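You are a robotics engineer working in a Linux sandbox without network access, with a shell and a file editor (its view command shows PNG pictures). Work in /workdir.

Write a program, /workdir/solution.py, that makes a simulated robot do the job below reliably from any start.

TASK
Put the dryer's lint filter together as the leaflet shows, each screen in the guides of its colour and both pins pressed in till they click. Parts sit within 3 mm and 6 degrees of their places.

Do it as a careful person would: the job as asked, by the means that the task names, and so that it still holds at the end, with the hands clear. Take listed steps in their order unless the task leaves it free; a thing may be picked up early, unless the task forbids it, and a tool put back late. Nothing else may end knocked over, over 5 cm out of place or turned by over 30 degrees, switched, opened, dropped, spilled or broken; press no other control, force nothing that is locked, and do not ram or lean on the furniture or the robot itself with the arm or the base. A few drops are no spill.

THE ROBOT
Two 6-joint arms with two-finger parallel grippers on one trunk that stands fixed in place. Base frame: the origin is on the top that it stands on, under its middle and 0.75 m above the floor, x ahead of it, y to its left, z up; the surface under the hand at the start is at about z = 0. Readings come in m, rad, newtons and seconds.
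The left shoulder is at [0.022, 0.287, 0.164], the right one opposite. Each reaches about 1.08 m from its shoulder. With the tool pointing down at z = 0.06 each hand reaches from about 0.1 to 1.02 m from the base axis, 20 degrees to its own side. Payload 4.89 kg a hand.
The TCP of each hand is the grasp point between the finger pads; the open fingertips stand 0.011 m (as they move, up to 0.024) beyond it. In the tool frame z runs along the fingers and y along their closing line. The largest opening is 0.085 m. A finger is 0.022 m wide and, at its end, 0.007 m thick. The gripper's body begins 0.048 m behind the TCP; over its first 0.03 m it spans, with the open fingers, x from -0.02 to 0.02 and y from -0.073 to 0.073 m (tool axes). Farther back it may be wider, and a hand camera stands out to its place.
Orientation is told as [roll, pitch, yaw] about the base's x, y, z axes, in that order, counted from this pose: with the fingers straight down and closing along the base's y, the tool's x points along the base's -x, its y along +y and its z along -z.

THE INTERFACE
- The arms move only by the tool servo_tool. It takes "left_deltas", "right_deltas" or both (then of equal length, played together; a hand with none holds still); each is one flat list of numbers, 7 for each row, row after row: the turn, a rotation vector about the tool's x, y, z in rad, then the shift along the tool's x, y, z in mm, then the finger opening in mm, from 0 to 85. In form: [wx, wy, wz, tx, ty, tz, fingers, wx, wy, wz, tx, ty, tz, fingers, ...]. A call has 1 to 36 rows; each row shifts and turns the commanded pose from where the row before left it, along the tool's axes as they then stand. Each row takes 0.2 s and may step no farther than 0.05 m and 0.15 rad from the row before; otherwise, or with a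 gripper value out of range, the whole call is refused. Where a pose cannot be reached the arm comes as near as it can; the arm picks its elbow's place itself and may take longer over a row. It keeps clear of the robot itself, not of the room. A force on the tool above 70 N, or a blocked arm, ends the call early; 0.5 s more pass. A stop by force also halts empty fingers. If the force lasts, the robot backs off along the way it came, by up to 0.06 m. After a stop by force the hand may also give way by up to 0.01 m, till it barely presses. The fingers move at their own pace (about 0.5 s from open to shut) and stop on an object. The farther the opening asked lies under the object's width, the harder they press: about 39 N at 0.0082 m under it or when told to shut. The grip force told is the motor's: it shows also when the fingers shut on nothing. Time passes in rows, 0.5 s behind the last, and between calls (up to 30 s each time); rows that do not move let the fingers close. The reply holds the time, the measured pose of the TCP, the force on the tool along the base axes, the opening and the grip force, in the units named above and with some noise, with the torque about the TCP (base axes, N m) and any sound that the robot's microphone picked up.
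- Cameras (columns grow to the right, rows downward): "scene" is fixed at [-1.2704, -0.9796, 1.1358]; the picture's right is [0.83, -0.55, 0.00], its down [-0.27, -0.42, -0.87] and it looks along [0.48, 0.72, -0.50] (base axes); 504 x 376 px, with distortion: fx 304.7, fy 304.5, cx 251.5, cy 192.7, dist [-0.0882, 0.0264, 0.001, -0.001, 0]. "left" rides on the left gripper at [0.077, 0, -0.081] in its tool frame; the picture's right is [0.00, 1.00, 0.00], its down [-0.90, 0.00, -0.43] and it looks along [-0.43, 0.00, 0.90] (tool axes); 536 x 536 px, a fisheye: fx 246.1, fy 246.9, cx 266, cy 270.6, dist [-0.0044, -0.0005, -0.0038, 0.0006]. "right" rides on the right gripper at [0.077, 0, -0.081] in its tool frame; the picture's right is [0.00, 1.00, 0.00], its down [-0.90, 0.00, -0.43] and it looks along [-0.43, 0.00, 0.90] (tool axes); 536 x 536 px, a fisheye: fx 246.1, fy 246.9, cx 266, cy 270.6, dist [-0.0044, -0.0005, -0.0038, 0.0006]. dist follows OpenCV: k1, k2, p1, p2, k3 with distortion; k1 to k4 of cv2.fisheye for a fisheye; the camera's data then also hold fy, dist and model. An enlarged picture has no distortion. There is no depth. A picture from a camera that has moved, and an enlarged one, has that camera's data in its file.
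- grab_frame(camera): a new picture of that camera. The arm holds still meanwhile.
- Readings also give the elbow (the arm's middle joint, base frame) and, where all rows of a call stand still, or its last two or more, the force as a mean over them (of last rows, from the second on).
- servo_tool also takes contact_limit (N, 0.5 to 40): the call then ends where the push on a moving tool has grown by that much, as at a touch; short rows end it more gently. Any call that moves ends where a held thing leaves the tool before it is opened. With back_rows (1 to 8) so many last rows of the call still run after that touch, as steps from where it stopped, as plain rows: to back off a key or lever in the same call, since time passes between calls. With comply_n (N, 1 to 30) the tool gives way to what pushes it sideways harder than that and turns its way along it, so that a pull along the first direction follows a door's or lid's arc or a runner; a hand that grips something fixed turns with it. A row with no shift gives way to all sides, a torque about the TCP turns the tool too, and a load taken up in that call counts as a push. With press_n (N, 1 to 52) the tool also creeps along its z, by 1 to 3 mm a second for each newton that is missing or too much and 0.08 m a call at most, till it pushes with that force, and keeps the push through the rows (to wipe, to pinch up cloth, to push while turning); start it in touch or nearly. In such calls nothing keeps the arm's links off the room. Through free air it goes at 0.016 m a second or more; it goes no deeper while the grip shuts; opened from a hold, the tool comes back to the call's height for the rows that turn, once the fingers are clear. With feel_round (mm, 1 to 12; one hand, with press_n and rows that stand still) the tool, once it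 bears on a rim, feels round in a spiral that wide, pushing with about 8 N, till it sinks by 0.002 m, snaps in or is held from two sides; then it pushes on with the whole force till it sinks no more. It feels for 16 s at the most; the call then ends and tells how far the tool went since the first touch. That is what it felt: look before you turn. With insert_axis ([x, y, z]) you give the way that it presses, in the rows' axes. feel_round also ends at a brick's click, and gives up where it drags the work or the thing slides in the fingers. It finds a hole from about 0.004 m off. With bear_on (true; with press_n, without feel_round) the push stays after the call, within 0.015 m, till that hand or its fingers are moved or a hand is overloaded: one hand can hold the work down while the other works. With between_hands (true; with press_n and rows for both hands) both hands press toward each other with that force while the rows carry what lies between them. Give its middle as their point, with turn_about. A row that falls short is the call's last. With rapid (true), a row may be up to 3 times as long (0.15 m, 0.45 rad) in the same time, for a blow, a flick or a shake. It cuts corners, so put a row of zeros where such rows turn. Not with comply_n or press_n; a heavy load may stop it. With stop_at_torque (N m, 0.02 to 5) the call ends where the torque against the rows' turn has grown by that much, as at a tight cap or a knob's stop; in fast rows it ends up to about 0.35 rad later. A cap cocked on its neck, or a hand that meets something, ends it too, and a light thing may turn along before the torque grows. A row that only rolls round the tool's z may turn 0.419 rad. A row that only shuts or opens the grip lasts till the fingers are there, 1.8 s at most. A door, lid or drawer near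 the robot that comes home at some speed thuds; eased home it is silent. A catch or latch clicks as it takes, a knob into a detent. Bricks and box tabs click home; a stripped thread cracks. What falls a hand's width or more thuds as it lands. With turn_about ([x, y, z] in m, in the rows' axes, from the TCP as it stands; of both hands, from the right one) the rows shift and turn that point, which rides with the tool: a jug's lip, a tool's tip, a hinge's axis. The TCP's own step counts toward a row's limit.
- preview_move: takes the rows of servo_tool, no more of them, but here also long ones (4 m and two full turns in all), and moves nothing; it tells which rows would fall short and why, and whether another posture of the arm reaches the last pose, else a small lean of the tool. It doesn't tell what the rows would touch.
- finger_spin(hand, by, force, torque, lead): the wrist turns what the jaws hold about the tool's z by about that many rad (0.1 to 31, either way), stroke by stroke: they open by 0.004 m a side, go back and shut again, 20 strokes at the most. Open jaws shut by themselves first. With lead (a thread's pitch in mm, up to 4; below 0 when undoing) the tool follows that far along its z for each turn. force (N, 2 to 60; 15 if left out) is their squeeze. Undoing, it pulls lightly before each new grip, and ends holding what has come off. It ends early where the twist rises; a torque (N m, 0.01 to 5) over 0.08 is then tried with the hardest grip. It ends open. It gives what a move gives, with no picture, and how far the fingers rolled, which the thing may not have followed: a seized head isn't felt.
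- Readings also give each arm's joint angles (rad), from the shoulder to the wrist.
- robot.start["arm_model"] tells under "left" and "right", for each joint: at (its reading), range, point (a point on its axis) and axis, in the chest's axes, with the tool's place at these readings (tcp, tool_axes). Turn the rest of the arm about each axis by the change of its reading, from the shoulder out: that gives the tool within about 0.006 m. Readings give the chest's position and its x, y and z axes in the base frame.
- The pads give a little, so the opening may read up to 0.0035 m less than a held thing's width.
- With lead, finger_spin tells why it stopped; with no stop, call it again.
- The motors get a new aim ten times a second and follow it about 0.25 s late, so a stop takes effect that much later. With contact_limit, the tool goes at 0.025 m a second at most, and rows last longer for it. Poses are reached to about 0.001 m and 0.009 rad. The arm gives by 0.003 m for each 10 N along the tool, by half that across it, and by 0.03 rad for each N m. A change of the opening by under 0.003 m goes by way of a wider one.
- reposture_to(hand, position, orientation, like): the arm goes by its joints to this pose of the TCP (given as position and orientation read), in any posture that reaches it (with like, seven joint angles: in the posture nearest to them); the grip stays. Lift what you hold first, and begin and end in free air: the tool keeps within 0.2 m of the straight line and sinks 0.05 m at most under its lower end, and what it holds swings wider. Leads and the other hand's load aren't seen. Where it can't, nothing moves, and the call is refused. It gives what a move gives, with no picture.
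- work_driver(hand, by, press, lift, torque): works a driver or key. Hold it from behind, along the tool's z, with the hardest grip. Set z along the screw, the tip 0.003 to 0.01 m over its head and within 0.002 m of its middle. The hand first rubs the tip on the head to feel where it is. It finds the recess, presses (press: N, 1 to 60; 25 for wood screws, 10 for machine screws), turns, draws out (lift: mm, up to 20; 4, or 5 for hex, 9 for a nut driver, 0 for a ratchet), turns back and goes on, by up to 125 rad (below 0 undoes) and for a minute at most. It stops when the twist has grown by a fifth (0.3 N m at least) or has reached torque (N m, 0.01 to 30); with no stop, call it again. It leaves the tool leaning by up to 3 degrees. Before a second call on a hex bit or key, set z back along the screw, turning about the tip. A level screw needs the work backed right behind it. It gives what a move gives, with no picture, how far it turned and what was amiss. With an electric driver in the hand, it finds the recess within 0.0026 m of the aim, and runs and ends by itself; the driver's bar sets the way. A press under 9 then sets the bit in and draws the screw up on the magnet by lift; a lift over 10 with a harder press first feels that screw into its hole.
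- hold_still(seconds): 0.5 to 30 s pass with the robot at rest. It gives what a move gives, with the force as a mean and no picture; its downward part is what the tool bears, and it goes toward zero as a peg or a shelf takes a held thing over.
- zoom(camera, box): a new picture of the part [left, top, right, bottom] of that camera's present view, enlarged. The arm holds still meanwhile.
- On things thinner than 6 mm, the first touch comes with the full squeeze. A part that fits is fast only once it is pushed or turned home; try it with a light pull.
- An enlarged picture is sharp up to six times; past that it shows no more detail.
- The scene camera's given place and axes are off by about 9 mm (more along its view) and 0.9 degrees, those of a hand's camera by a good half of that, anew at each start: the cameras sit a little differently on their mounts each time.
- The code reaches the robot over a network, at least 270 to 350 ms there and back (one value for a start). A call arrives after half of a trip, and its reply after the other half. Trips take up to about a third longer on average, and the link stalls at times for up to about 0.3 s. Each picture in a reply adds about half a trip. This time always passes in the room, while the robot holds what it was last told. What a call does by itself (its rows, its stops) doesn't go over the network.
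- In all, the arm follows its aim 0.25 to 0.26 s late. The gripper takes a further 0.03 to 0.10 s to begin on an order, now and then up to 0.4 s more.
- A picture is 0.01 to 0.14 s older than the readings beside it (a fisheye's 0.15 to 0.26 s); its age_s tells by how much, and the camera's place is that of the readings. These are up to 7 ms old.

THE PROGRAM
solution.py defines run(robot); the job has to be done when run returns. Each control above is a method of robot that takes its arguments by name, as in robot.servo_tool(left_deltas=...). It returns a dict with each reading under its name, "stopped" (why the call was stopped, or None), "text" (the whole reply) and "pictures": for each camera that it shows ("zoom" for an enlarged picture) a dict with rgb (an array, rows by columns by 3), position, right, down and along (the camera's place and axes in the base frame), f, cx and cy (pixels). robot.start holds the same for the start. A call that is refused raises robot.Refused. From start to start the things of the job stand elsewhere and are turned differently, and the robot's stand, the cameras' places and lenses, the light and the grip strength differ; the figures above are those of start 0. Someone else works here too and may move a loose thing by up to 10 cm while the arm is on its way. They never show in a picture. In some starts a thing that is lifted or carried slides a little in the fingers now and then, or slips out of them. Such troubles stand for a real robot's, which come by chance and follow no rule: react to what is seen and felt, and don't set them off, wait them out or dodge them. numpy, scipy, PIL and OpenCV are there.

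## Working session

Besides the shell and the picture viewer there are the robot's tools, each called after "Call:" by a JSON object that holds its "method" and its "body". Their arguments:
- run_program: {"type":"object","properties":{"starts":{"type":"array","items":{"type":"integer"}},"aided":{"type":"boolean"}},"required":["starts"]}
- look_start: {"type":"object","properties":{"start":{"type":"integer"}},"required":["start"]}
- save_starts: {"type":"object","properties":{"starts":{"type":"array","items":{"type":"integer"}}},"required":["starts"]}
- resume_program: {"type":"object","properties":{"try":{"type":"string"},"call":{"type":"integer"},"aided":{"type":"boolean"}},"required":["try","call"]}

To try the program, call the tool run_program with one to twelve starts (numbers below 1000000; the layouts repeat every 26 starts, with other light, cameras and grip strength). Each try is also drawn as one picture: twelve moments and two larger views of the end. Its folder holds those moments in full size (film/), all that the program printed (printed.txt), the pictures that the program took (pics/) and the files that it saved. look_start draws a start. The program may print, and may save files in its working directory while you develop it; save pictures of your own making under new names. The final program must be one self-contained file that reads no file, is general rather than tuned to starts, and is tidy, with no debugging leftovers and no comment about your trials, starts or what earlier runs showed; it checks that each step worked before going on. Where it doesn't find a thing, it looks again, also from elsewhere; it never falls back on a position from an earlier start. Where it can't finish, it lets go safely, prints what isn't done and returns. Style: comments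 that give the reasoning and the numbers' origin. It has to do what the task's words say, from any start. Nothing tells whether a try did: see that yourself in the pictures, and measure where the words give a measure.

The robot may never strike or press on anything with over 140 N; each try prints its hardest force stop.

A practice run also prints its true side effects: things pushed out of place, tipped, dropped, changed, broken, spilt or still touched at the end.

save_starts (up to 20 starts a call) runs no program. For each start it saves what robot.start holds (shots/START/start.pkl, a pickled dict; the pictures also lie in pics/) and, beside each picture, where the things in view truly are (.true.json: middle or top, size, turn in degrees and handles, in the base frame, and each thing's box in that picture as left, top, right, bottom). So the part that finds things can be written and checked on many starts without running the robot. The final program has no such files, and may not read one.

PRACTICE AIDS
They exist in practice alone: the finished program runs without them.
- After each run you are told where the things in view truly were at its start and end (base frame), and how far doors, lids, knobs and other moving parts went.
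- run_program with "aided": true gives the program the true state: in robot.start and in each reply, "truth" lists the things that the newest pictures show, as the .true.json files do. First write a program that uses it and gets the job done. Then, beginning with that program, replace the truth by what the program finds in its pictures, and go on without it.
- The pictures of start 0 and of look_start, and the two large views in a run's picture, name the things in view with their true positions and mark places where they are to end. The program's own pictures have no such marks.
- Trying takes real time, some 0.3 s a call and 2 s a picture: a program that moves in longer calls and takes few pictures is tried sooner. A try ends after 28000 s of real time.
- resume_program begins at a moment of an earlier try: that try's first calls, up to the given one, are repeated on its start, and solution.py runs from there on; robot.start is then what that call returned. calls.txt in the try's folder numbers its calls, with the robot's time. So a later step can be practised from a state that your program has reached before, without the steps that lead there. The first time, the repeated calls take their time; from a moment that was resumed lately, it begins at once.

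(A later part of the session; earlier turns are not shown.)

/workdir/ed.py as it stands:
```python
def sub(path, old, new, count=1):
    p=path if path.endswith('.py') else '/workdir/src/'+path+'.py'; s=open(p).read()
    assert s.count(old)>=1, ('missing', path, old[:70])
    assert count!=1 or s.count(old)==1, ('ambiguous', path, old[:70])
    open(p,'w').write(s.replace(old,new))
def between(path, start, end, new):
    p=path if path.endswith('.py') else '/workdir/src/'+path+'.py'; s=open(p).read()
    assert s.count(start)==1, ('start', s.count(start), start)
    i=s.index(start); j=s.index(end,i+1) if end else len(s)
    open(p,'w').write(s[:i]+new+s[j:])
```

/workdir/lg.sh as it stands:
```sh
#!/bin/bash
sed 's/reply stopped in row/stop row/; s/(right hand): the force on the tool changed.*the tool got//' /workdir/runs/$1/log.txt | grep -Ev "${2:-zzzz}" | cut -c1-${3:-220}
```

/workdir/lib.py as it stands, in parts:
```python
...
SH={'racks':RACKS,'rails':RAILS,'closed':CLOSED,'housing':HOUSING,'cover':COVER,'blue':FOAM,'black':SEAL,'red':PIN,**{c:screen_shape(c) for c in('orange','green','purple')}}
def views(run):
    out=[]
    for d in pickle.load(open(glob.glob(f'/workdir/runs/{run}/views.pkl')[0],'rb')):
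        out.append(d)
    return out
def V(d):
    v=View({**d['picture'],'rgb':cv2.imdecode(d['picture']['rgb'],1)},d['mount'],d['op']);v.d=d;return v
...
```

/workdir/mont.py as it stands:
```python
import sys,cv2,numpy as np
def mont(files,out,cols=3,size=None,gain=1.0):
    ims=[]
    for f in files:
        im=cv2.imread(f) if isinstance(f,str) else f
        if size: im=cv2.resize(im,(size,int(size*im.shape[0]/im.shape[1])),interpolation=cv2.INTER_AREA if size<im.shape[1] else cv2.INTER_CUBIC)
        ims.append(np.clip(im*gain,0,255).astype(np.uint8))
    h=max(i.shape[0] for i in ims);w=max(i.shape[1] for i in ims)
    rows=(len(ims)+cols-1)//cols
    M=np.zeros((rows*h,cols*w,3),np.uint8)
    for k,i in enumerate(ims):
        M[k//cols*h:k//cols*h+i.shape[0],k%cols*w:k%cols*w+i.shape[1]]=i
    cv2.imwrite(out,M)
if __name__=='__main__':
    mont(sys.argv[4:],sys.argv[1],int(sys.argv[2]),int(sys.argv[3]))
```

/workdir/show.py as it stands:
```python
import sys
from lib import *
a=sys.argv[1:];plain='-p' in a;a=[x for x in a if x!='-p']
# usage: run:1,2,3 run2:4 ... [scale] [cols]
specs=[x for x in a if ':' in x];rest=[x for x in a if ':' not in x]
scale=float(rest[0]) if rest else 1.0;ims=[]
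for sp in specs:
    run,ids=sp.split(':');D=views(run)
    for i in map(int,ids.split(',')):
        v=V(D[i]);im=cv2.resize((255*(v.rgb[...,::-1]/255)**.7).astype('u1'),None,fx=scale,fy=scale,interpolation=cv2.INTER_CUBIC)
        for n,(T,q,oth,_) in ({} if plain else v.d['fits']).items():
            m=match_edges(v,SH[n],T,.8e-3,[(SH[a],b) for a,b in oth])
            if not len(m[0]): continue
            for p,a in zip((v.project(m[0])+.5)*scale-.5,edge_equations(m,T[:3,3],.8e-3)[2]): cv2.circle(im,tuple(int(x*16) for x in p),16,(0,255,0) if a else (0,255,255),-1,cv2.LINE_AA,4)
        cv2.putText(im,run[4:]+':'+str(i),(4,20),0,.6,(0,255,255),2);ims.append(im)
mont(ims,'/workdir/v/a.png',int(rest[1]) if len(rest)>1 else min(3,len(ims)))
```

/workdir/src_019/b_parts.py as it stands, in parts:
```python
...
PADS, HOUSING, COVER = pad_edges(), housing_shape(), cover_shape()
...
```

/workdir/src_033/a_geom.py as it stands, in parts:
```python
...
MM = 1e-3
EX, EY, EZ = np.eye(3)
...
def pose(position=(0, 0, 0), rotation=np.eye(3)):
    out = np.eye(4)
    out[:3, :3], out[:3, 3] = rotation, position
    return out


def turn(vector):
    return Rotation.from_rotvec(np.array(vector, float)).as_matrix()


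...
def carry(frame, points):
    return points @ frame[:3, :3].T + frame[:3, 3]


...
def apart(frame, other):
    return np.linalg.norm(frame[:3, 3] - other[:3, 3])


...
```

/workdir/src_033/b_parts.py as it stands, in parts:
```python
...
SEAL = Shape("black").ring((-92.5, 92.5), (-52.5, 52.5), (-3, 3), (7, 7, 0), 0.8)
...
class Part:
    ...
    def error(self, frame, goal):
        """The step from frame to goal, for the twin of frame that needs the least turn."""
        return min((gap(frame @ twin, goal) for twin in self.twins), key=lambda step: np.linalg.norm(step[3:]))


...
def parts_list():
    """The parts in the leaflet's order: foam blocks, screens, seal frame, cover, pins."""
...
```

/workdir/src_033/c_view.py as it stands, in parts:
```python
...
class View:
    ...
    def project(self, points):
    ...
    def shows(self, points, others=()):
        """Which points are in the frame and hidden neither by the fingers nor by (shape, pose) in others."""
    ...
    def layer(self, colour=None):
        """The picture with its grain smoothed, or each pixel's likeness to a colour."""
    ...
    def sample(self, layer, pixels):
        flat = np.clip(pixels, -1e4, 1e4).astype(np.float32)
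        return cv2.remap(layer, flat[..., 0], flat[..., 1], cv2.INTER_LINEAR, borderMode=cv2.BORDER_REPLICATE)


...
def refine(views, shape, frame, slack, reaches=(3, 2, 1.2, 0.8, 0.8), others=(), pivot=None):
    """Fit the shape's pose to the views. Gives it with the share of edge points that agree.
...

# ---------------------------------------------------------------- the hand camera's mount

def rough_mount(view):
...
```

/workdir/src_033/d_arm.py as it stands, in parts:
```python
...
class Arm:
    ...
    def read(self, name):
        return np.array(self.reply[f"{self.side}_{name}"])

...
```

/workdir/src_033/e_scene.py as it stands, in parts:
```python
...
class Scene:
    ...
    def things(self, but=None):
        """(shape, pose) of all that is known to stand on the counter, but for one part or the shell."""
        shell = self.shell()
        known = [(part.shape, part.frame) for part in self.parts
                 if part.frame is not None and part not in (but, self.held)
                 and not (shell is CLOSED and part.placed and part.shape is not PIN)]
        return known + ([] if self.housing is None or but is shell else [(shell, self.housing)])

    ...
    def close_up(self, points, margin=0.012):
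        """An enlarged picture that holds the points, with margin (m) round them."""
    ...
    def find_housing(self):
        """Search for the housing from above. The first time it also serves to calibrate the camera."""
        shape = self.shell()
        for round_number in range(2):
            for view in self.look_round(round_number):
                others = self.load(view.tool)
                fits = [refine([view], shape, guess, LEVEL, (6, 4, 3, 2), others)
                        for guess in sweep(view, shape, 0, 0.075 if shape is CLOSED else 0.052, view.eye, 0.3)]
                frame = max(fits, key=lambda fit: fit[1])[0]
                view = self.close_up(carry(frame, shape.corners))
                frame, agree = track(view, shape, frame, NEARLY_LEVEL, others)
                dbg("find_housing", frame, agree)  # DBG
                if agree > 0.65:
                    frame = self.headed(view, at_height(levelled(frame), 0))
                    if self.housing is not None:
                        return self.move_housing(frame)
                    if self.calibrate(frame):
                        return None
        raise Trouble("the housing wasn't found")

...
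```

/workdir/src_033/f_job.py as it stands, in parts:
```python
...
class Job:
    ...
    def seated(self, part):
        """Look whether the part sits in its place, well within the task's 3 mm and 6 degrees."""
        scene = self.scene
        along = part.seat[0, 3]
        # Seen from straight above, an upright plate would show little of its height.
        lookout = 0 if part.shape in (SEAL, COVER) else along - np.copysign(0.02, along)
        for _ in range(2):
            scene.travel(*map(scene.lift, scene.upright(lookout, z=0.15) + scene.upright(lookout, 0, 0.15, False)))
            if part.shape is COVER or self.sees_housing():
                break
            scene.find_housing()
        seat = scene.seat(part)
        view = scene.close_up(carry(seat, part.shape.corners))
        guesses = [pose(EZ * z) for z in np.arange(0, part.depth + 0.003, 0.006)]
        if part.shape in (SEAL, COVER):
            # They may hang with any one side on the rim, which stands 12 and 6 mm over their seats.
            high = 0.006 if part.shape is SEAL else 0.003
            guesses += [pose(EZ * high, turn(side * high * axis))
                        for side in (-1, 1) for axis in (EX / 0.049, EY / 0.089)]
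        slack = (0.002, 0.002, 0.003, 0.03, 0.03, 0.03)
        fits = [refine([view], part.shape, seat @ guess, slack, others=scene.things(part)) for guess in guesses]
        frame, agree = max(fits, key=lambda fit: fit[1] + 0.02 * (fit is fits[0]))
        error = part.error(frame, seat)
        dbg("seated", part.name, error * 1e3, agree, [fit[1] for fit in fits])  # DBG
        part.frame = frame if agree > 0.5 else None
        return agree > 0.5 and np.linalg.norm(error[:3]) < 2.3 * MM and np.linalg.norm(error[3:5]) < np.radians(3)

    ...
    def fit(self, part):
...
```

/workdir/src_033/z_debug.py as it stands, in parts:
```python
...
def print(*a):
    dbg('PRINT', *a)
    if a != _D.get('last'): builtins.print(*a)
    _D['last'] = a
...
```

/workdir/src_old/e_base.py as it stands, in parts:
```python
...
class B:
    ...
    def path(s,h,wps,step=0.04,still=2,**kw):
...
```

View /workdir/v/a.png

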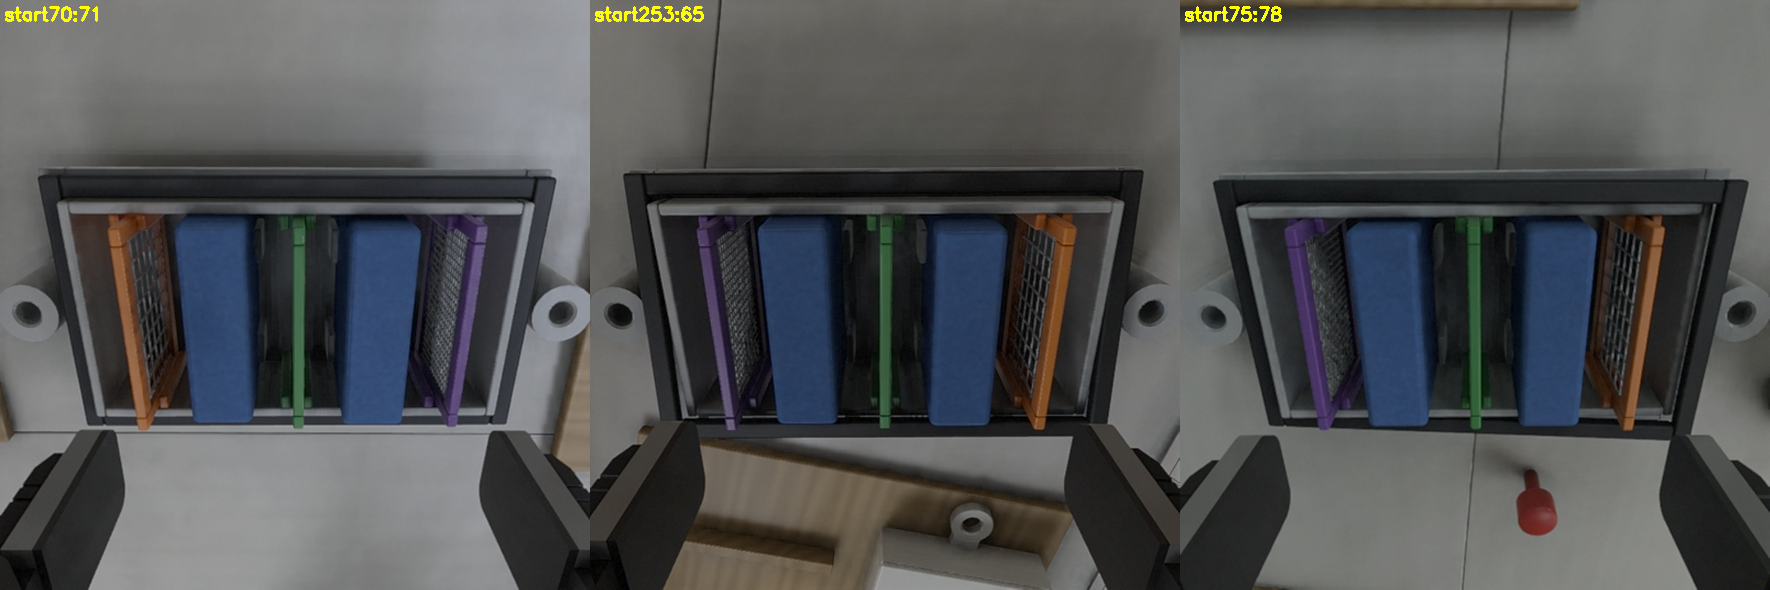

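```bash
cd /workdir; ./lg.sh 029_start253 'board|follow|truth|preview' 170 | grep -A22 'seated seal'; cat > t51.py <<'E'
from lib import *
import re,os
from multiprocessing import Pool
part=parts_list()[5]
def one(f):
    run=f[5:-8];out=[]
    if not os.path.exists(f'runs/{run}/views.pkl'): return out
    ids=[int(m[1]) for m in re.finditer(r'v(\d+) c\d+ seated seal',open(f).read())]
    if not ids: return out
    D=views(run)
    for i in ids:
        v=V(D[i]);T,q,oth,_=v.d['fits']['black']
        others=[(SH[a],b) for a,b in oth];H=[b for a,b in oth if a=='housing'][0]
        res=[]
        for a,b in (((83,-40),(83,40)),((-83,-40),(-83,40)),((-80,43),(80,43)),((-80,-43),(80,-43))):
            P=carry(H,np.c_[np.linspace(a,b,60),np.full(60,52)]*MM)
            P=P[v.shows(P,[o for o in others if o[0] is not HOUSING])]
            g=v.sample(v.layer(),v.project(P)[None])[0].mean(1)
            res.append((len(P),*np.percentile(g,[25,50])))
        res=np.array(res)
        out.append((res[:,2].min()/res[:,2].max(),'%s %d %s %s %s'%(run,i,res[:,0],res[:,1].round(),res[:,2].round())))
    return out
with Pool(4) as p:
    o=sorted(sum(p.map(one,sorted(glob.glob('runs/0[123]*/log.txt'))),[]))
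print(len(o))
for l in o[:32]: print('%.2f'%l[0],l[1])
E
OMP_NUM_THREADS=1 python3 t51.py
```

```text
561.7 v65 c365 seated seal frame [-0.01 -0.38 -0.71 -32 -5.31 -5.23] 0.627 (0.627 0.642 0.477 0.19 0.196 0.42 0.558 0.638 0.526)
561.7 v65 c368 plan 0.0336 (0.014 <320.5 -252.1 63.3|180.0 -0.0 90.2> None)
570.6 v67 c374 inspect cover <323.0 -249.6 7.8|0.1 -0.3 90.1> 0.943 0.968
570.6 v67 c377 plan 0.000511 (0.014 <323.0 -249.6 63.4|-180.0 -0.0 90.1> None)
584.2 v67 c383 gripped 0.0139 [0.37 0.58 -0.33 -2.00 0.00 -2.33]
592.5 v68 c388 hold [-0.52 0.29 -0.75 2.34 -2.28 7.71] (0.966 0.966) 0.0139 
599.2 v70 c393 hold [-0.49 0.18 -0.57 3.45 -2.25 9.01] (0.959 0.959) 0.0139 
603.4 v70 c395   stop row 4  <240.0 -19.1 113.1|-179.8 0.1 -166.3> [-0.30 0.90 -0.60] [-0.08 0.00 0.03]
603.4 v70 c395 lowered 12.3 0 [0.00 0.00] [-0.52 -0.13 -12 6.70 3.94 3.74]
606.4 v71 c399 hold [-0.51 0.25 -0.76 2.96 -1.54 8.44] (0.973 0.973) 0.0139 
613.0 v73 c404 hold [-0.46 0.11 -0.59 4.05 -1.89 9.44] (0.959 0.959) 0.0139 
617.4 v73 c406   stop row 5  <240.1 -19.0 113.0|-179.9 0.1 -165.9> [-0.60 -0.50 0.60] [-0.04 -0.03 0.02]
617.4 v73 c406 lowered 12.3 0 [0.00 0.00] [-0.72 -0.49 -12 5.41 3.27 -3.77]
624.5 v73 c410   stop row 4  <238.9 -19.9 113.0|-180.0 0.1 -166.0> [-0.10 0.20 -0.10] [-0.06 -0.02 -0.03]
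624.5 v73 c410 lowered 12.3 0 [0.90 0.00] [-0.40 0.19 -12 3.47 2.79 -2.78]
631.5 v73 c414   stop row 5  <240.6 -18.8 113.3|179.9 0.1 -166.1> [-0.90 1.10 0.30] [-0.02 -0.05 0.03]
631.5 v73 c414 lowered 12.6 0 [-0.90 0.00] [-0.35 -0.48 -13 1.54 2.30 0.22]
638.9 v73 c418   stop row 5  <239.3 -18.4 112.9|-179.9 0.1 -166.1> [0.00 1.10 0.90] [-0.07 0.01 0.01]
638.9 v73 c418 lowered 12.2 0 [0.00 0.90] [-0.14 -0.22 -12 5.42 3.26 -0.77]
646.1 v73 c422   stop row 4  <239.3 -20.5 112.8|-179.8 0.1 -166.2> [0.40 1.50 0.10] [-0.04 0.06 0.00]
646.1 v73 c422 lowered 12.1 0 [0.00 -0.90] [0.29 0.13 -12 7.36 3.74 1.23]
649.3 v74 c426 hold [-0.51 0.09 -0.80 5.89 -1.98 8.70] (0.973 0.973) 0.0139 
655.8 v76 c431 hold [-0.44 -0.04 -0.62 5.97 -2.22 9.46] (0.945 0.945) 0.0139 
107
0.13 033_start1048 75 [60. 60. 30. 60.] [ 17. 131.  72.  46.] [ 18. 133. 110.  60.]
0.14 033_start1048 77 [60. 60. 29. 60.] [ 18. 132.  80.  49.] [ 19. 134. 118.  64.]
0.14 033_start1048 73 [60. 60. 30. 60.] [ 18. 133.  77.  47.] [ 19. 134. 112.  64.]
0.15 033_start1048 71 [60. 60. 30. 60.] [ 17. 128.  76.  47.] [ 19. 130. 113.  62.]
0.17 014_start10 67 [60. 60. 28. 60.] [ 79. 104.  17.  64.] [ 96. 120.  21.  81.]
0.18 033_start1048 97 [60. 60. 60. 30.] [ 21. 126.  75.  42.] [ 23. 128. 110.  57.]
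0.21 029_start253 65 [60. 60. 28. 60.] [62. 50. 13. 46.] [73. 63. 15. 59.]
0.22 031_start20 57 [60. 60. 28. 60.] [64. 58. 53. 14.] [76. 80. 58. 18.]
0.24 010_start1 61 [60.  5. 14. 60.] [123.  28.  63.  41.] [126.  31.  77. 102.]
0.25 025_start75 78 [60. 60. 30. 60.] [69. 17. 50. 39.] [70. 18. 59. 62.]
0.27 021_start61 91 [60. 60. 29. 60.] [ 30. 117.  44.  55.] [ 32. 118.  52. 109.]
0.31 014_start14 64 [60. 60. 60. 28.] [ 69.  60. 107.  32.] [ 69.  64. 112.  35.]
0.39 011_start0 57 [60. 60. 29. 60.] [100.  94.  35.  97.] [102.  97.  39. 101.]
0.39 024_start66 95 [60. 60. 60. 30.] [69. 55. 86. 33.] [70. 60. 90. 35.]
0.41 033_start1040 62 [60. 60. 30. 60.] [84. 86. 45. 91.] [ 89.  88.  53. 132.]
0.45 023_start35 57 [60. 60. 30. 60.] [ 94.  98.  53. 131.] [102. 102.  61. 134.]
0.47 018_start31 60 [60. 60. 30. 60.] [ 62. 116.  69.  41.] [ 64. 118.  72.  55.]
0.48 021_start61 93 [60. 60. 29. 60.] [105. 115.  59. 126.] [107. 116.  63. 130.]
0.49 011_start2 57 [60. 60. 60. 29.] [64. 46. 69. 35.] [73. 47. 72. 36.]
0.49 033_start1048 99 [60. 60. 60. 30.] [117. 128. 132.  65.] [118. 129. 157.  77.]
0.49 023_start102 67 [60. 60. 29. 60.] [79. 51. 37. 43.] [85. 53. 42. 77.]
0.50 033_start1047 70 [60. 60. 60. 29.] [104.  60.  96.  47.] [106.  64.  99.  53.]
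0.50 018_start34 57 [60. 60. 28. 60.] [68. 85. 63. 37.] [70. 88. 73. 44.]
0.50 023_start102 69 [60. 60. 30. 60.] [73. 47. 36. 40.] [80. 51. 40. 68.]
0.50 032_start17 73 [60. 60. 30. 60.] [103.  78.  52. 107.] [104.  80.  58. 116.]
0.51 025_start68 72 [60. 60. 29. 60.] [109.  70.  51.  93.] [111.  74.  56.  99.]
0.51 033_start1046 57 [60. 60. 60. 29.] [89. 50. 41. 69.] [90. 53. 45. 73.]
0.51 031_start9 57 [60. 60. 29. 60.] [ 86. 106.  49.  95.] [ 93. 108.  55. 100.]
0.51 013_start38 57 [60. 60. 60. 30.] [129.  75.  85.  64.] [131.  76.  91.  67.]
0.51 032_start22 67 [60. 60. 28. 60.] [61. 87. 40. 79.] [63. 88. 45. 83.]
0.52 029_start113 57 [60. 60. 28. 60.] [ 88. 105.  44. 112.] [ 95. 107.  59. 114.]
0.52 024_start54 102 [60. 60. 60. 30.] [70. 58. 78. 39.] [81. 59. 80. 42.]
```

```bash
cd /workdir; ./lg.sh 029_start253 'board|follow|truth|preview|stop row|hold' 140 | grep -A60 'seated seal' | tail -50; grep -H 'seated seal' runs/014_start1[04]/log.txt runs/010_start1/log.txt runs/011_start0/log.txt | cut -c1-170
```

```text
570.6 v67 c374 inspect cover <323.0 -249.6 7.8|0.1 -0.3 90.1> 0.943 0.968
570.6 v67 c377 plan 0.000511 (0.014 <323.0 -249.6 63.4|-180.0 -0.0 90.1> None)
584.2 v67 c383 gripped 0.0139 [0.37 0.58 -0.33 -2.00 0.00 -2.33]
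603.4 v70 c395 lowered 12.3 0 [0.00 0.00] [-0.52 -0.13 -12 6.70 3.94 3.74]
617.4 v73 c406 lowered 12.3 0 [0.00 0.00] [-0.72 -0.49 -12 5.41 3.27 -3.77]
624.5 v73 c410 lowered 12.3 0 [0.90 0.00] [-0.40 0.19 -12 3.47 2.79 -2.78]
631.5 v73 c414 lowered 12.6 0 [-0.90 0.00] [-0.35 -0.48 -13 1.54 2.30 0.22]
638.9 v73 c418 lowered 12.2 0 [0.00 0.90] [-0.14 -0.22 -12 5.42 3.26 -0.77]
646.1 v73 c422 lowered 12.1 0 [0.00 -0.90] [0.29 0.13 -12 7.36 3.74 1.23]
659.6 v76 c433 lowered 12.2 0 [0.00 0.00] [-0.87 0.02 -12 3.32 3.09 -1.35]
668.1 v76 c437 lowered 5.99 0 [0.90 0.00] [0.46 -1.00 -5.99 -2.74 6.74 -0.36]
677.1 v76 c442 lowered 0.488 0 [-0.90 0.00] [0.01 0.43 -0.49 2.35 2.84 -0.35]
688.0 v77 c449 seated cover [-1.30 1.04 0.05 20 7.37 0.29] 0.848 (0.848 0.593 0.798 0.688 0.678 0.862)
688.0 v77 c465 plan 17.7 (0.021 <98.9 99.2 42.7|180.0 -60.0 -144.1> <320.5 -252.1 18.5|-90.0 -90.0 0.0>)
710.8 v79 c471 inspect pin <83.3 86.1 20.1|-0.9 0.3 72.4> 0.862 0.956
710.8 v79 c481 plan 1.54 (0.021 <83.3 86.1 49.5|180.0 -0.0 42.4> None)
730.4 v81 c487 inspect pin <84.6 88.6 21.6|1.2 -0.1 72.4> 0.854 0.872
730.4 v81 c494 plan 1.05 (0.021 <84.6 88.6 51.0|-180.0 0.0 27.4> None)
750.9 v81 c500 gripped 0.0209 [-0.66 -0.86 -1.09 5.82 -0.36 0.84]
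780.2 v85 c515 lowered 7.85 0 [0.00 0.00] [0.24 0.07 -7.85 2.21 -2.37 4.25]
782.6 v85 c516   reply heard: snap <343.8 6.9 77.7|-179.5 -0.3 -166.6> [-6.00 -4.20 21] [-0.14 0.15 0.00]
782.6 v85 c516 pushed <343.0 6.7 49.5|0.1 -0.0 -166.6> [-6.00 -4.20 21]
795.6 v87 c524 seated pin [-0.13 0.45 1.31 -1.09 0.14 0.50] 0.889 (0.889 0.872 0.308 0.256 0.0732)
795.6 v87 c533 plan 0.89 (0.021 <102.2 211.8 48.8|180.0 -0.0 123.3> None)
808.9 v89 c539 inspect pin <101.4 212.6 20.9|3.7 0.5 51.7> 0.886 0.778
808.9 v89 c546 plan 0.847 (0.021 <101.4 212.6 50.4|-180.0 -0.0 126.7> None)
828.2 v89 c552 gripped 0.0114 [-0.16 1.05 -0.45 -3.21 -2.39 0.77]
829.7 v89 c553 PRINT the fingers missed the pin; looking again
833.3 v89 c564 plan 0.916 (0.021 <101.4 212.6 50.4|180.0 -0.0 156.7> None)
844.1 v91 c570 inspect pin None 0 False
844.1 v91 c570 PRINT the pin isn't where it was; looking again
859.5 v94 c580 survey pin ((<40.2 283.7 9.5|3.2 87.7 -45.9> 0.986))
859.5 v94 c646 plan 13.4 (0.021 <49.6 272.9 27.3|180.0 -25.0 131.0> <129.9 123.8 10.5|180.0 -90.0 0.0>)
901.7 v96 c652 inspect pin <39.0 283.2 13.5|-172.1 -87.4 -56.4> 0.921 0.984
901.7 v96 c683 plan 9.55 (0.021 <43.2 271.3 30.8|165.0 -2.5 131.5> <102.2 211.8 10.5|150.0 -90.0 0.0>)
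927.7 v98 c689 inspect pin <39.1 283.8 11.3|-105.9 87.8 -155.3> 0.713 0.719
927.7 v98 c720 plan 9.69 (0.021 <42.6 272.4 29.1|165.0 -0.0 130.5> <102.2 211.8 10.5|150.0 -90.0 0.0>)
962.2 v98 c726 gripped 0.0209 [1.20 -0.07 0.60 -3.99 1.59 -0.84]
983.6 v98 c735 PRINT the pin was laid down for a better grasp; looking again
984.7 v98 c739 plan 4.89 (0.021 <124.7 198.6 23.7|179.8 -60.3 150.4> None)
994.8 v100 c745 inspect pin <102.0 211.2 11.3|-171.7 -89.5 -38.3> 0.832 0.812
994.8 v100 c748 plan 4.78 (0.021 <124.7 198.2 23.5|180.0 -60.0 150.0> None)
1013.2 v100 c754 gripped 0.0204 [0.42 1.03 0.30 -5.35 -5.22 -0.57]
1037.7 v104 c768 lowered 11 0.006 [0.00 0.00] [0.71 -0.06 -4.98 -2.16 -1.27 0.31]
1040.2 v104 c769   reply heard: snap <128.2 -49.8 74.3|-179.9 29.4 -151.6> [-5.70 -2.10 22] [-0.11 -0.08 0.04]
1040.2 v104 c769 pushed <136.8 -45.1 51.6|-0.1 -0.4 28.5> [-5.70 -2.10 22]
1052.1 v106 c777 seated pin [0.43 0.56 -3.20 -2.04 4.16 0.31] 0.825 (0.8 0.825 0.8 0.237 0.125)
1063.9 v106 c782 pressed -0.981 [-5.00 -8.40 37]
1069.0 v106 c785 PRINT the filter is together
1069.0 v106 c785 real 1.27e+03 cpu 129
runs/014_start10/log.txt:541.2 v67 c284 seated seal frame [0.32 0.37 -7.08 -43 -38 -2.75] 0.701 (0.549 0.701 0.526 0.408 0.177 0.447 0.545 0.537 0.539)
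runs/014_start10/log.txt:562.3 v69 c294 seated seal frame [0.83 -0.04 0.33 11 7.71 0.41] 0.938 (0.938 0.629 0.374 0.374 0.356 0.699 0.685 0.42 0.693)
runs/014_start14/log.txt:465.9 v64 c278 seated seal frame [-0.77 -1.30 0.54 17 -22 0.50] 0.952 (0.952 0.497 0.44 0.344 0.336 0.215 0.393 0.774 0.48)
runs/010_start1/log.txt:342.3 v61 c219 seated seal frame [-0.19 0.45 -6.11 11 6.76 4.81] 0.691 (0.678 0.691 0.658)
runs/011_start0/log.txt:368.1 v57 c245 seated seal frame [0.16 -0.84 -0.26 4.54 -11 -1.25] 0.938 (0.938 0.759 0.261 0.362 0.346 0.601 0.707 0.223 0.699)
```

```bash
cd /workdir; cat > t52.py <<'E'
from lib import *
import re,os,sys
from multiprocessing import Pool
part=parts_list()[5]
def one(f):
    run=f[5:-8];out=[]
    if not os.path.exists(f'runs/{run}/views.pkl'): return out
    ids=[int(m[1]) for m in re.finditer(r'v(\d+) c\d+ seated seal',open(f).read())]
    if not ids: return out
    D=views(run)
    for i in ids:
        v=V(D[i]);T,q,oth,_=v.d['fits']['black']
        others=[(SH[a],b) for a,b in oth];H=[b for a,b in oth if a=='housing'][0]
        oo=[o for o in others if o[0] is not HOUSING]
        def sides(x,y,z,oo):
            res=[]
            for a,b in (((x,-40),(x,40)),((-x,-40),(-x,40)),((-80,y),(80,y)),((-80,-y),(80,-y))):
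                P=carry(H,np.c_[np.linspace(a,b,60),np.full(60,z)]*MM)
                P=P[v.shows(P,oo)]
                res.append(v.sample(v.layer(),v.project(P)[None])[0].mean(1) if len(P) else np.zeros(0))
            return res
        black=np.median(np.concatenate(sides(89,49,46,others)))
        rr=[np.array([np.median(g) for g in sides(80+k,40+k,52,oo)]) for k in (1,2,2.5,3)]
        out.append((rr[2].min()/black,'%s %d black %.0f '%(run,i,black)+' | '.join('%.2f %.2f'%(r.min()/black,r.min()/r.max()) for r in rr)))
    return out
with Pool(4) as p:
    o=sorted(sum(p.map(one,sorted(glob.glob('runs/0[123]*/log.txt'))),[]))
print(len(o))
for l in o[:24]: print(l[1])
E
OMP_NUM_THREADS=1 python3 t52.py; python3 show.py 014_start14:64 031_start20:57 024_start66:95 -p 1.1
```

```text
107
014_start10 67 black 21 0.53 0.10 | 0.34 0.06 | 0.45 0.08 | 0.98 0.17
029_start253 65 black 9 0.77 0.10 | 0.61 0.08 | 0.82 0.10 | 1.60 0.21
033_start1048 75 black 25 1.49 0.33 | 1.09 0.21 | 0.84 0.16 | 0.71 0.13
033_start1048 71 black 25 1.51 0.31 | 1.09 0.20 | 0.84 0.16 | 0.76 0.15
033_start1048 77 black 26 1.51 0.32 | 1.16 0.22 | 0.92 0.17 | 0.71 0.14
033_start1048 73 black 26 1.57 0.33 | 1.21 0.23 | 0.97 0.18 | 0.75 0.14
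033_start1048 97 black 25 1.44 0.30 | 1.21 0.24 | 1.06 0.21 | 0.93 0.18
031_start20 57 black 13 0.79 0.14 | 0.94 0.15 | 1.25 0.20 | 1.35 0.22
010_start1 61 black 25 1.48 0.34 | 1.37 0.29 | 1.31 0.27 | 1.25 0.24
021_start61 91 black 24 1.86 0.45 | 1.59 0.33 | 1.47 0.30 | 1.37 0.27
011_start0 57 black 19 1.62 0.37 | 1.80 0.34 | 2.06 0.39 | 2.09 0.39
031_start9 57 black 23 1.86 0.49 | 2.23 0.50 | 2.33 0.51 | 2.38 0.51
019_start16 57 black 28 2.31 0.67 | 2.29 0.57 | 2.34 0.57 | 2.28 0.54
014_start9 60 black 25 1.92 0.50 | 2.25 0.52 | 2.35 0.53 | 2.37 0.53
025_start75 78 black 8 3.42 0.41 | 3.05 0.36 | 2.49 0.29 | 2.15 0.25
021_start61 93 black 23 2.49 0.59 | 2.62 0.55 | 2.71 0.55 | 2.70 0.48
029_start113 57 black 21 2.41 0.57 | 2.72 0.56 | 2.81 0.56 | 2.85 0.52
025_start79 67 black 22 2.43 0.69 | 2.83 0.62 | 2.91 0.63 | 2.88 0.61
019_start25 57 black 30 2.75 0.72 | 2.87 0.71 | 2.96 0.71 | 3.02 0.73
023_start74 61 black 31 2.77 0.78 | 2.99 0.71 | 3.00 0.69 | 2.93 0.65
029_start129 62 black 23 2.80 0.78 | 2.95 0.62 | 3.09 0.65 | 3.14 0.65
024_start60 118 black 20 3.13 0.71 | 3.16 0.66 | 3.11 0.64 | 2.91 0.56
032_start17 73 black 19 3.10 0.68 | 3.16 0.58 | 3.12 0.57 | 3.12 0.50
033_start1051 57 black 18 2.87 0.65 | 3.01 0.55 | 3.14 0.56 | 3.12 0.53
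```

View /workdir/v/a.png

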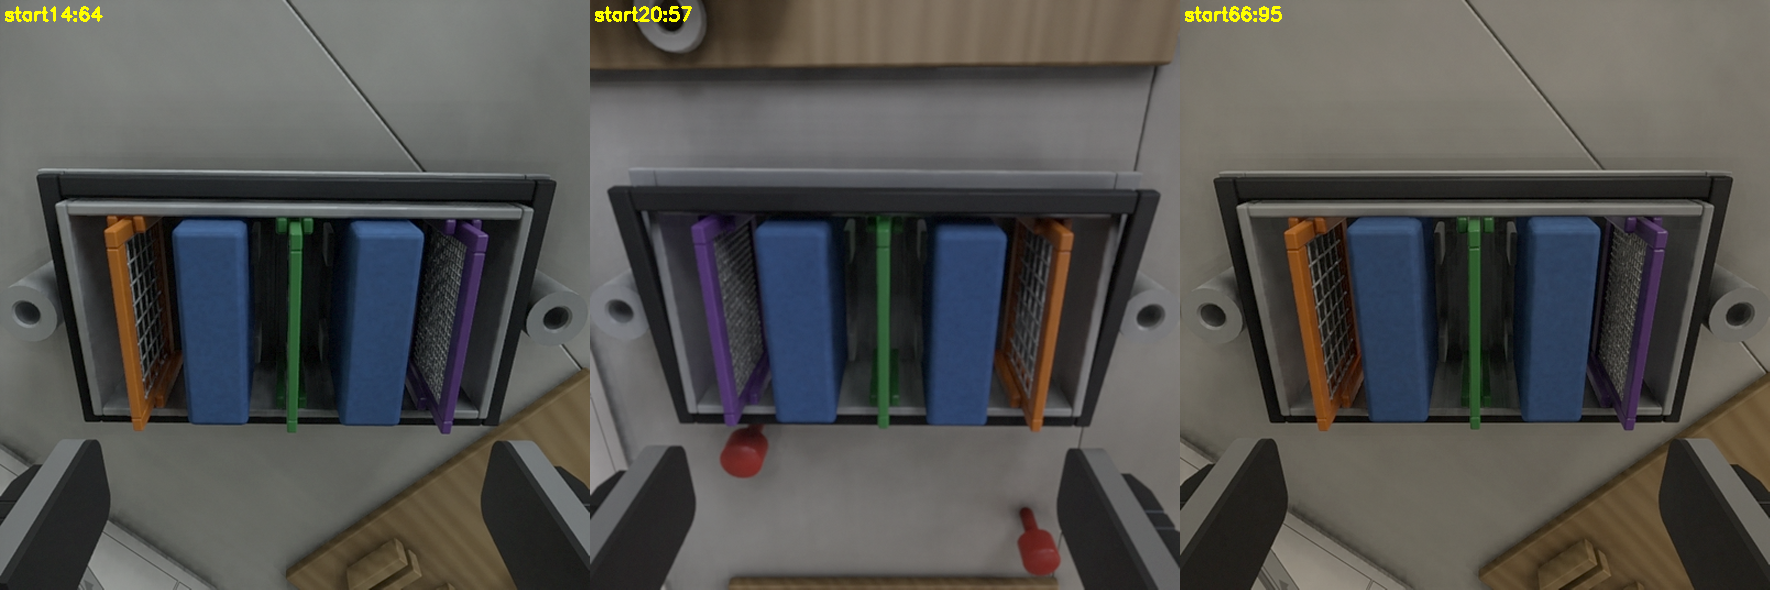

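```bash
cd /workdir; cat > /tmp/e.py <<'E'
from ed import *
sub('c_view','''# ---------------------------------------------------------------- the hand camera's mount
''','''def rim_merit(view, seat, frame, others):
    """How well the shade of the housing's pale rim bears out a pose of the seal that has a bar up on it.

    Under the black bar the rim has less than a third of the brightest side's light, and else over 0.4 of it.
    """
    corners = np.array([(1, 1, 1), (-1, 1, 1), (-1, -1, 1), (1, -1, 1)]) * [82.5, 42.5, 9] * MM
    shades, heights = [], []
    for line in np.linspace(corners, np.roll(corners, 1, axis=0), 60, axis=1):
        points = carry(seat, line)
        seen = view.shows(points, [thing for thing in others if thing[0] is not HOUSING])
        shade = view.sample(view.layer(), view.project(points)[None])[0].mean(1)
        shades.append(1 + np.median(shade[seen] if seen.any() else shade))
        heights.append(np.mean(carry(frame, line) - points, axis=0)[2])
    # A bar on the rim is 12 mm over its seat, and the two beside it are half as high.
    raised = np.clip(np.array(heights) / (3 * MM) - 2.3, 0, 1)
    return 0.2 * raised @ np.log(0.38 * max(shades) / np.array(shades))


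def seat_fit(view, part, seat, others):
    """The pose of a part that was let go at its seat, whether it went home or not, and the share that agrees."""
    guesses = [pose(EZ * z) for z in np.arange(0, part.depth + 0.003, 0.006)]
    if part.shape in (SEAL, COVER):
        # They may hang with any one side on the rim, which stands 12 and 6 mm over their seats.
        high = 0.006 if part.shape is SEAL else 0.003
        guesses += [pose(EZ * high, turn(side * high * axis)) for side in (-1, 1) for axis in (EX / 0.049, EY / 0.089)]
    fits = [refine([view], part.shape, seat @ guess, (0.002, 0.002, 0.003, 0.03, 0.03, 0.03), reaches, others)
            for guess in guesses for reaches in ((3, 2, 1.2, 0.8, 0.8), (1.2, 0.8, 0.8, 0.8))]
    # Of two poses that fit alike, the seated one is the likelier.
    merits = [agree + 0.02 * (k < 2) + (rim_merit(view, seat, frame, others) if part.shape is SEAL else 0)
              for k, (frame, agree) in enumerate(fits)]
    return fits[np.argmax(merits)]


# ---------------------------------------------------------------- the hand camera's mount
''')
between('f_job','''        view = scene.close_up(carry(seat, part.shape.corners))
''','''        error = part.error(frame, seat)
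''','''        frame, agree = seat_fit(scene.close_up(carry(seat, part.shape.corners)), part, seat, scene.things(part))
''')
sub('f_job',''', agree, [fit[1] for fit in fits])  # DBG
        part.frame = frame if''',''', agree)  # DBG
        part.frame = frame if''')
E
python3 -c "import sys; sys.path.insert(0,'.'); exec(open('/tmp/e.py').read())"; cat > t53.py <<'E'
from lib import *
import re,os,sys,collections
from multiprocessing import Pool
P=parts_list()
def one(f):
    run=f[5:-8];out=[]
    if not os.path.exists(f'runs/{run}/views.pkl'): return out
    ms=list(re.finditer(r'v(\d+) c\d+ seated (.*) \[(.*)\] (\S+)',open(f).read()))
    if not ms: return out
    D=views(run)
    for m in ms:
        i=int(m[1]);v=V(D[i]);cands=[p for p in P if p.name==m[2]]
        key=cands[0].shape.colour or 'cover'
        T,q,oth,g=v.d['fits'][key]
        others=[(SH[a],b) for a,b in oth];H=[b for a,b in oth if a in('housing','closed')][0]
        part=min(cands,key=lambda p:apart(H@p.seat,g));seat=H@part.seat
        fr,ag=seat_fit(v,part,seat,others);e=part.error(fr,seat)*1e3
        ok=lambda e,a:bool(a>.5 and np.linalg.norm(e[:3])<2.3 and np.linalg.norm(e[3:5])<52)
        old=np.array(m[3].split(),float)
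        out.append((part.kind,ok(old,float(m[4])),ok(e,ag),run,i,e.round(1),round(ag,2),old))
    return out
with Pool(4) as p:
    o=sum(p.map(one,sorted(glob.glob('runs/0[23]*/log.txt')+glob.glob('runs/01[4-9]*/log.txt'))),[])
print(sorted(collections.Counter(x[:3] for x in o).items()))
for x in o:
    if x[0] in('frame','cover') and not(x[1] and x[2]): print(*x)
for x in o:
    if x[0] not in('frame','cover') and x[1]!=x[2]: print(*x)
E
time OMP_NUM_THREADS=1 python3 t53.py
```

```text
[(('block', True, True), 178), (('cover', False, False), 3), (('cover', True, True), 84), (('frame', False, False), 9), (('frame', False, True), 1), (('frame', True, False), 1), (('frame', True, True), 84), (('pin', False, False), 16), (('pin', False, True), 1), (('pin', True, True), 142), (('screen', False, False), 99), (('screen', False, True), 5), (('screen', True, False), 1), (('screen', True, True), 160)]
frame False False 014_start10 67 [  0.5   0.2  -5.8 -65.9 -56.7  -2.4] 0.75 [  0.32   0.37  -7.08 -43.   -38.    -2.75]
cover False False 021_start28 177 [  1.1   1.3  -0.1  54.2 -12.    1.3] 0.83 [  1.13   1.34  -0.06  54.   -12.     1.29]
frame False False 021_start61 91 [ 0.8 -1.1 -6.3 57.2 34.7  0.9] 0.95 [ 0.81 -1.08 -6.33 57.   35.    0.9 ]
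frame False True 023_start102 67 [-0.7  0.4  0.1  5.6 -7.3 -1.3] 0.65 [  0.03  -0.35  -4.06  68.   -64.     7.76]
cover False False 024_start53 118 [ -0.1  -0.4  -4.1  25.9 -29.1   0.7] 0.96 [ -0.09  -0.35  -4.07  26.   -29.     0.67]
cover False False 024_start53 132 [-0.3  0.8 -4.3 23.5  0.3  5.3] 0.93 [-0.28  0.82 -4.28 24.    0.31  5.34]
frame False False 025_start75 78 [ -1.   -0.7  -6.2  15.8 -65.4   2.8] 0.9 [ -0.98  -0.72  -6.17  16.   -65.     2.79]
frame True False 029_start253 65 [-0.  -0.  -5.8 95.   3.6  4.5] 0.81 [ -0.01  -0.38  -0.71 -32.    -5.31  -5.23]
frame False False 031_start20 57 [ -0.   -2.1  -6.3 134.    2.    0.5] 0.8 [ -0.03  -2.09  -6.31 134.     2.     0.53]
frame False False 033_start1048 71 [  0.5   1.   -5.8 -50.8 -12.8  -6.5] 0.69 [ 0.31  2.43  2.12  5.67  1.27 -4.94]
frame False False 033_start1048 73 [  0.5   1.   -6.2 -53.2 -11.1  -7.6] 0.7 [ 0.37  1.9   1.59 12.    4.59 -5.27]
frame False False 033_start1048 75 [  0.5   1.1  -6.  -51.5 -12.2  -7.8] 0.71 [ 0.21  2.55  1.91  4.35  0.97 -5.95]
frame False False 033_start1048 77 [  0.5   0.9  -6.1 -50.9 -12.1  -7.7] 0.68 [ 0.28  2.31  1.76  5.27  0.48 -5.87]
frame False False 033_start1048 97 [ -0.1   0.9  -6.  -52.3 -26.2  -1. ] 0.79 [ -0.14   0.95  -5.95 -52.   -26.    -0.99]
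screen False True 019_start20 33 [-0.  -0.1  0.6  4.4 -3.  -3.3] 0.83 [-0.27  2.3  -2.83 -4.09 -5.2  -3.17]
screen False True 021_start61 78 [-0.6  0.5 -0.   6.1  5.6 -2. ] 0.65 [  1.04   0.13 -35.    73.    66.     6.33]
screen False True 024_start57 46 [ 0.6  0.2 -0.3  8.8 -3.8 -6.3] 0.81 [ -1.49   1.53  -3.83   4.37 -12.    -4.45]
pin False True 029_start253 106 [ 0.9 -0.1 -1.3  7.2  6.4  0.2] 0.85 [ 0.43  0.56 -3.2  -2.04  4.16  0.31]
screen False True 030_start154 47 [-0.5  0.4 -0.3  7.5  1.9 -0.3] 0.75 [-1.96 -1.23 -3.32 11.    1.82 -1.1 ]
screen False True 031_start71 41 [ -0.2   0.7   0.3  -7.  -12.9   5.5] 0.74 [ -0.02  -1.79  -3.45   5.77 -12.     2.29]
screen True False 031_start9 33 [  1.2   1.3  -4.2 -15.6  -1.4  -5. ] 0.9 [  0.12   0.37  -2.05 -12.    12.    -1.65]
real	2m6.024s
user	4m3.690s
sys	0m2.439s
```

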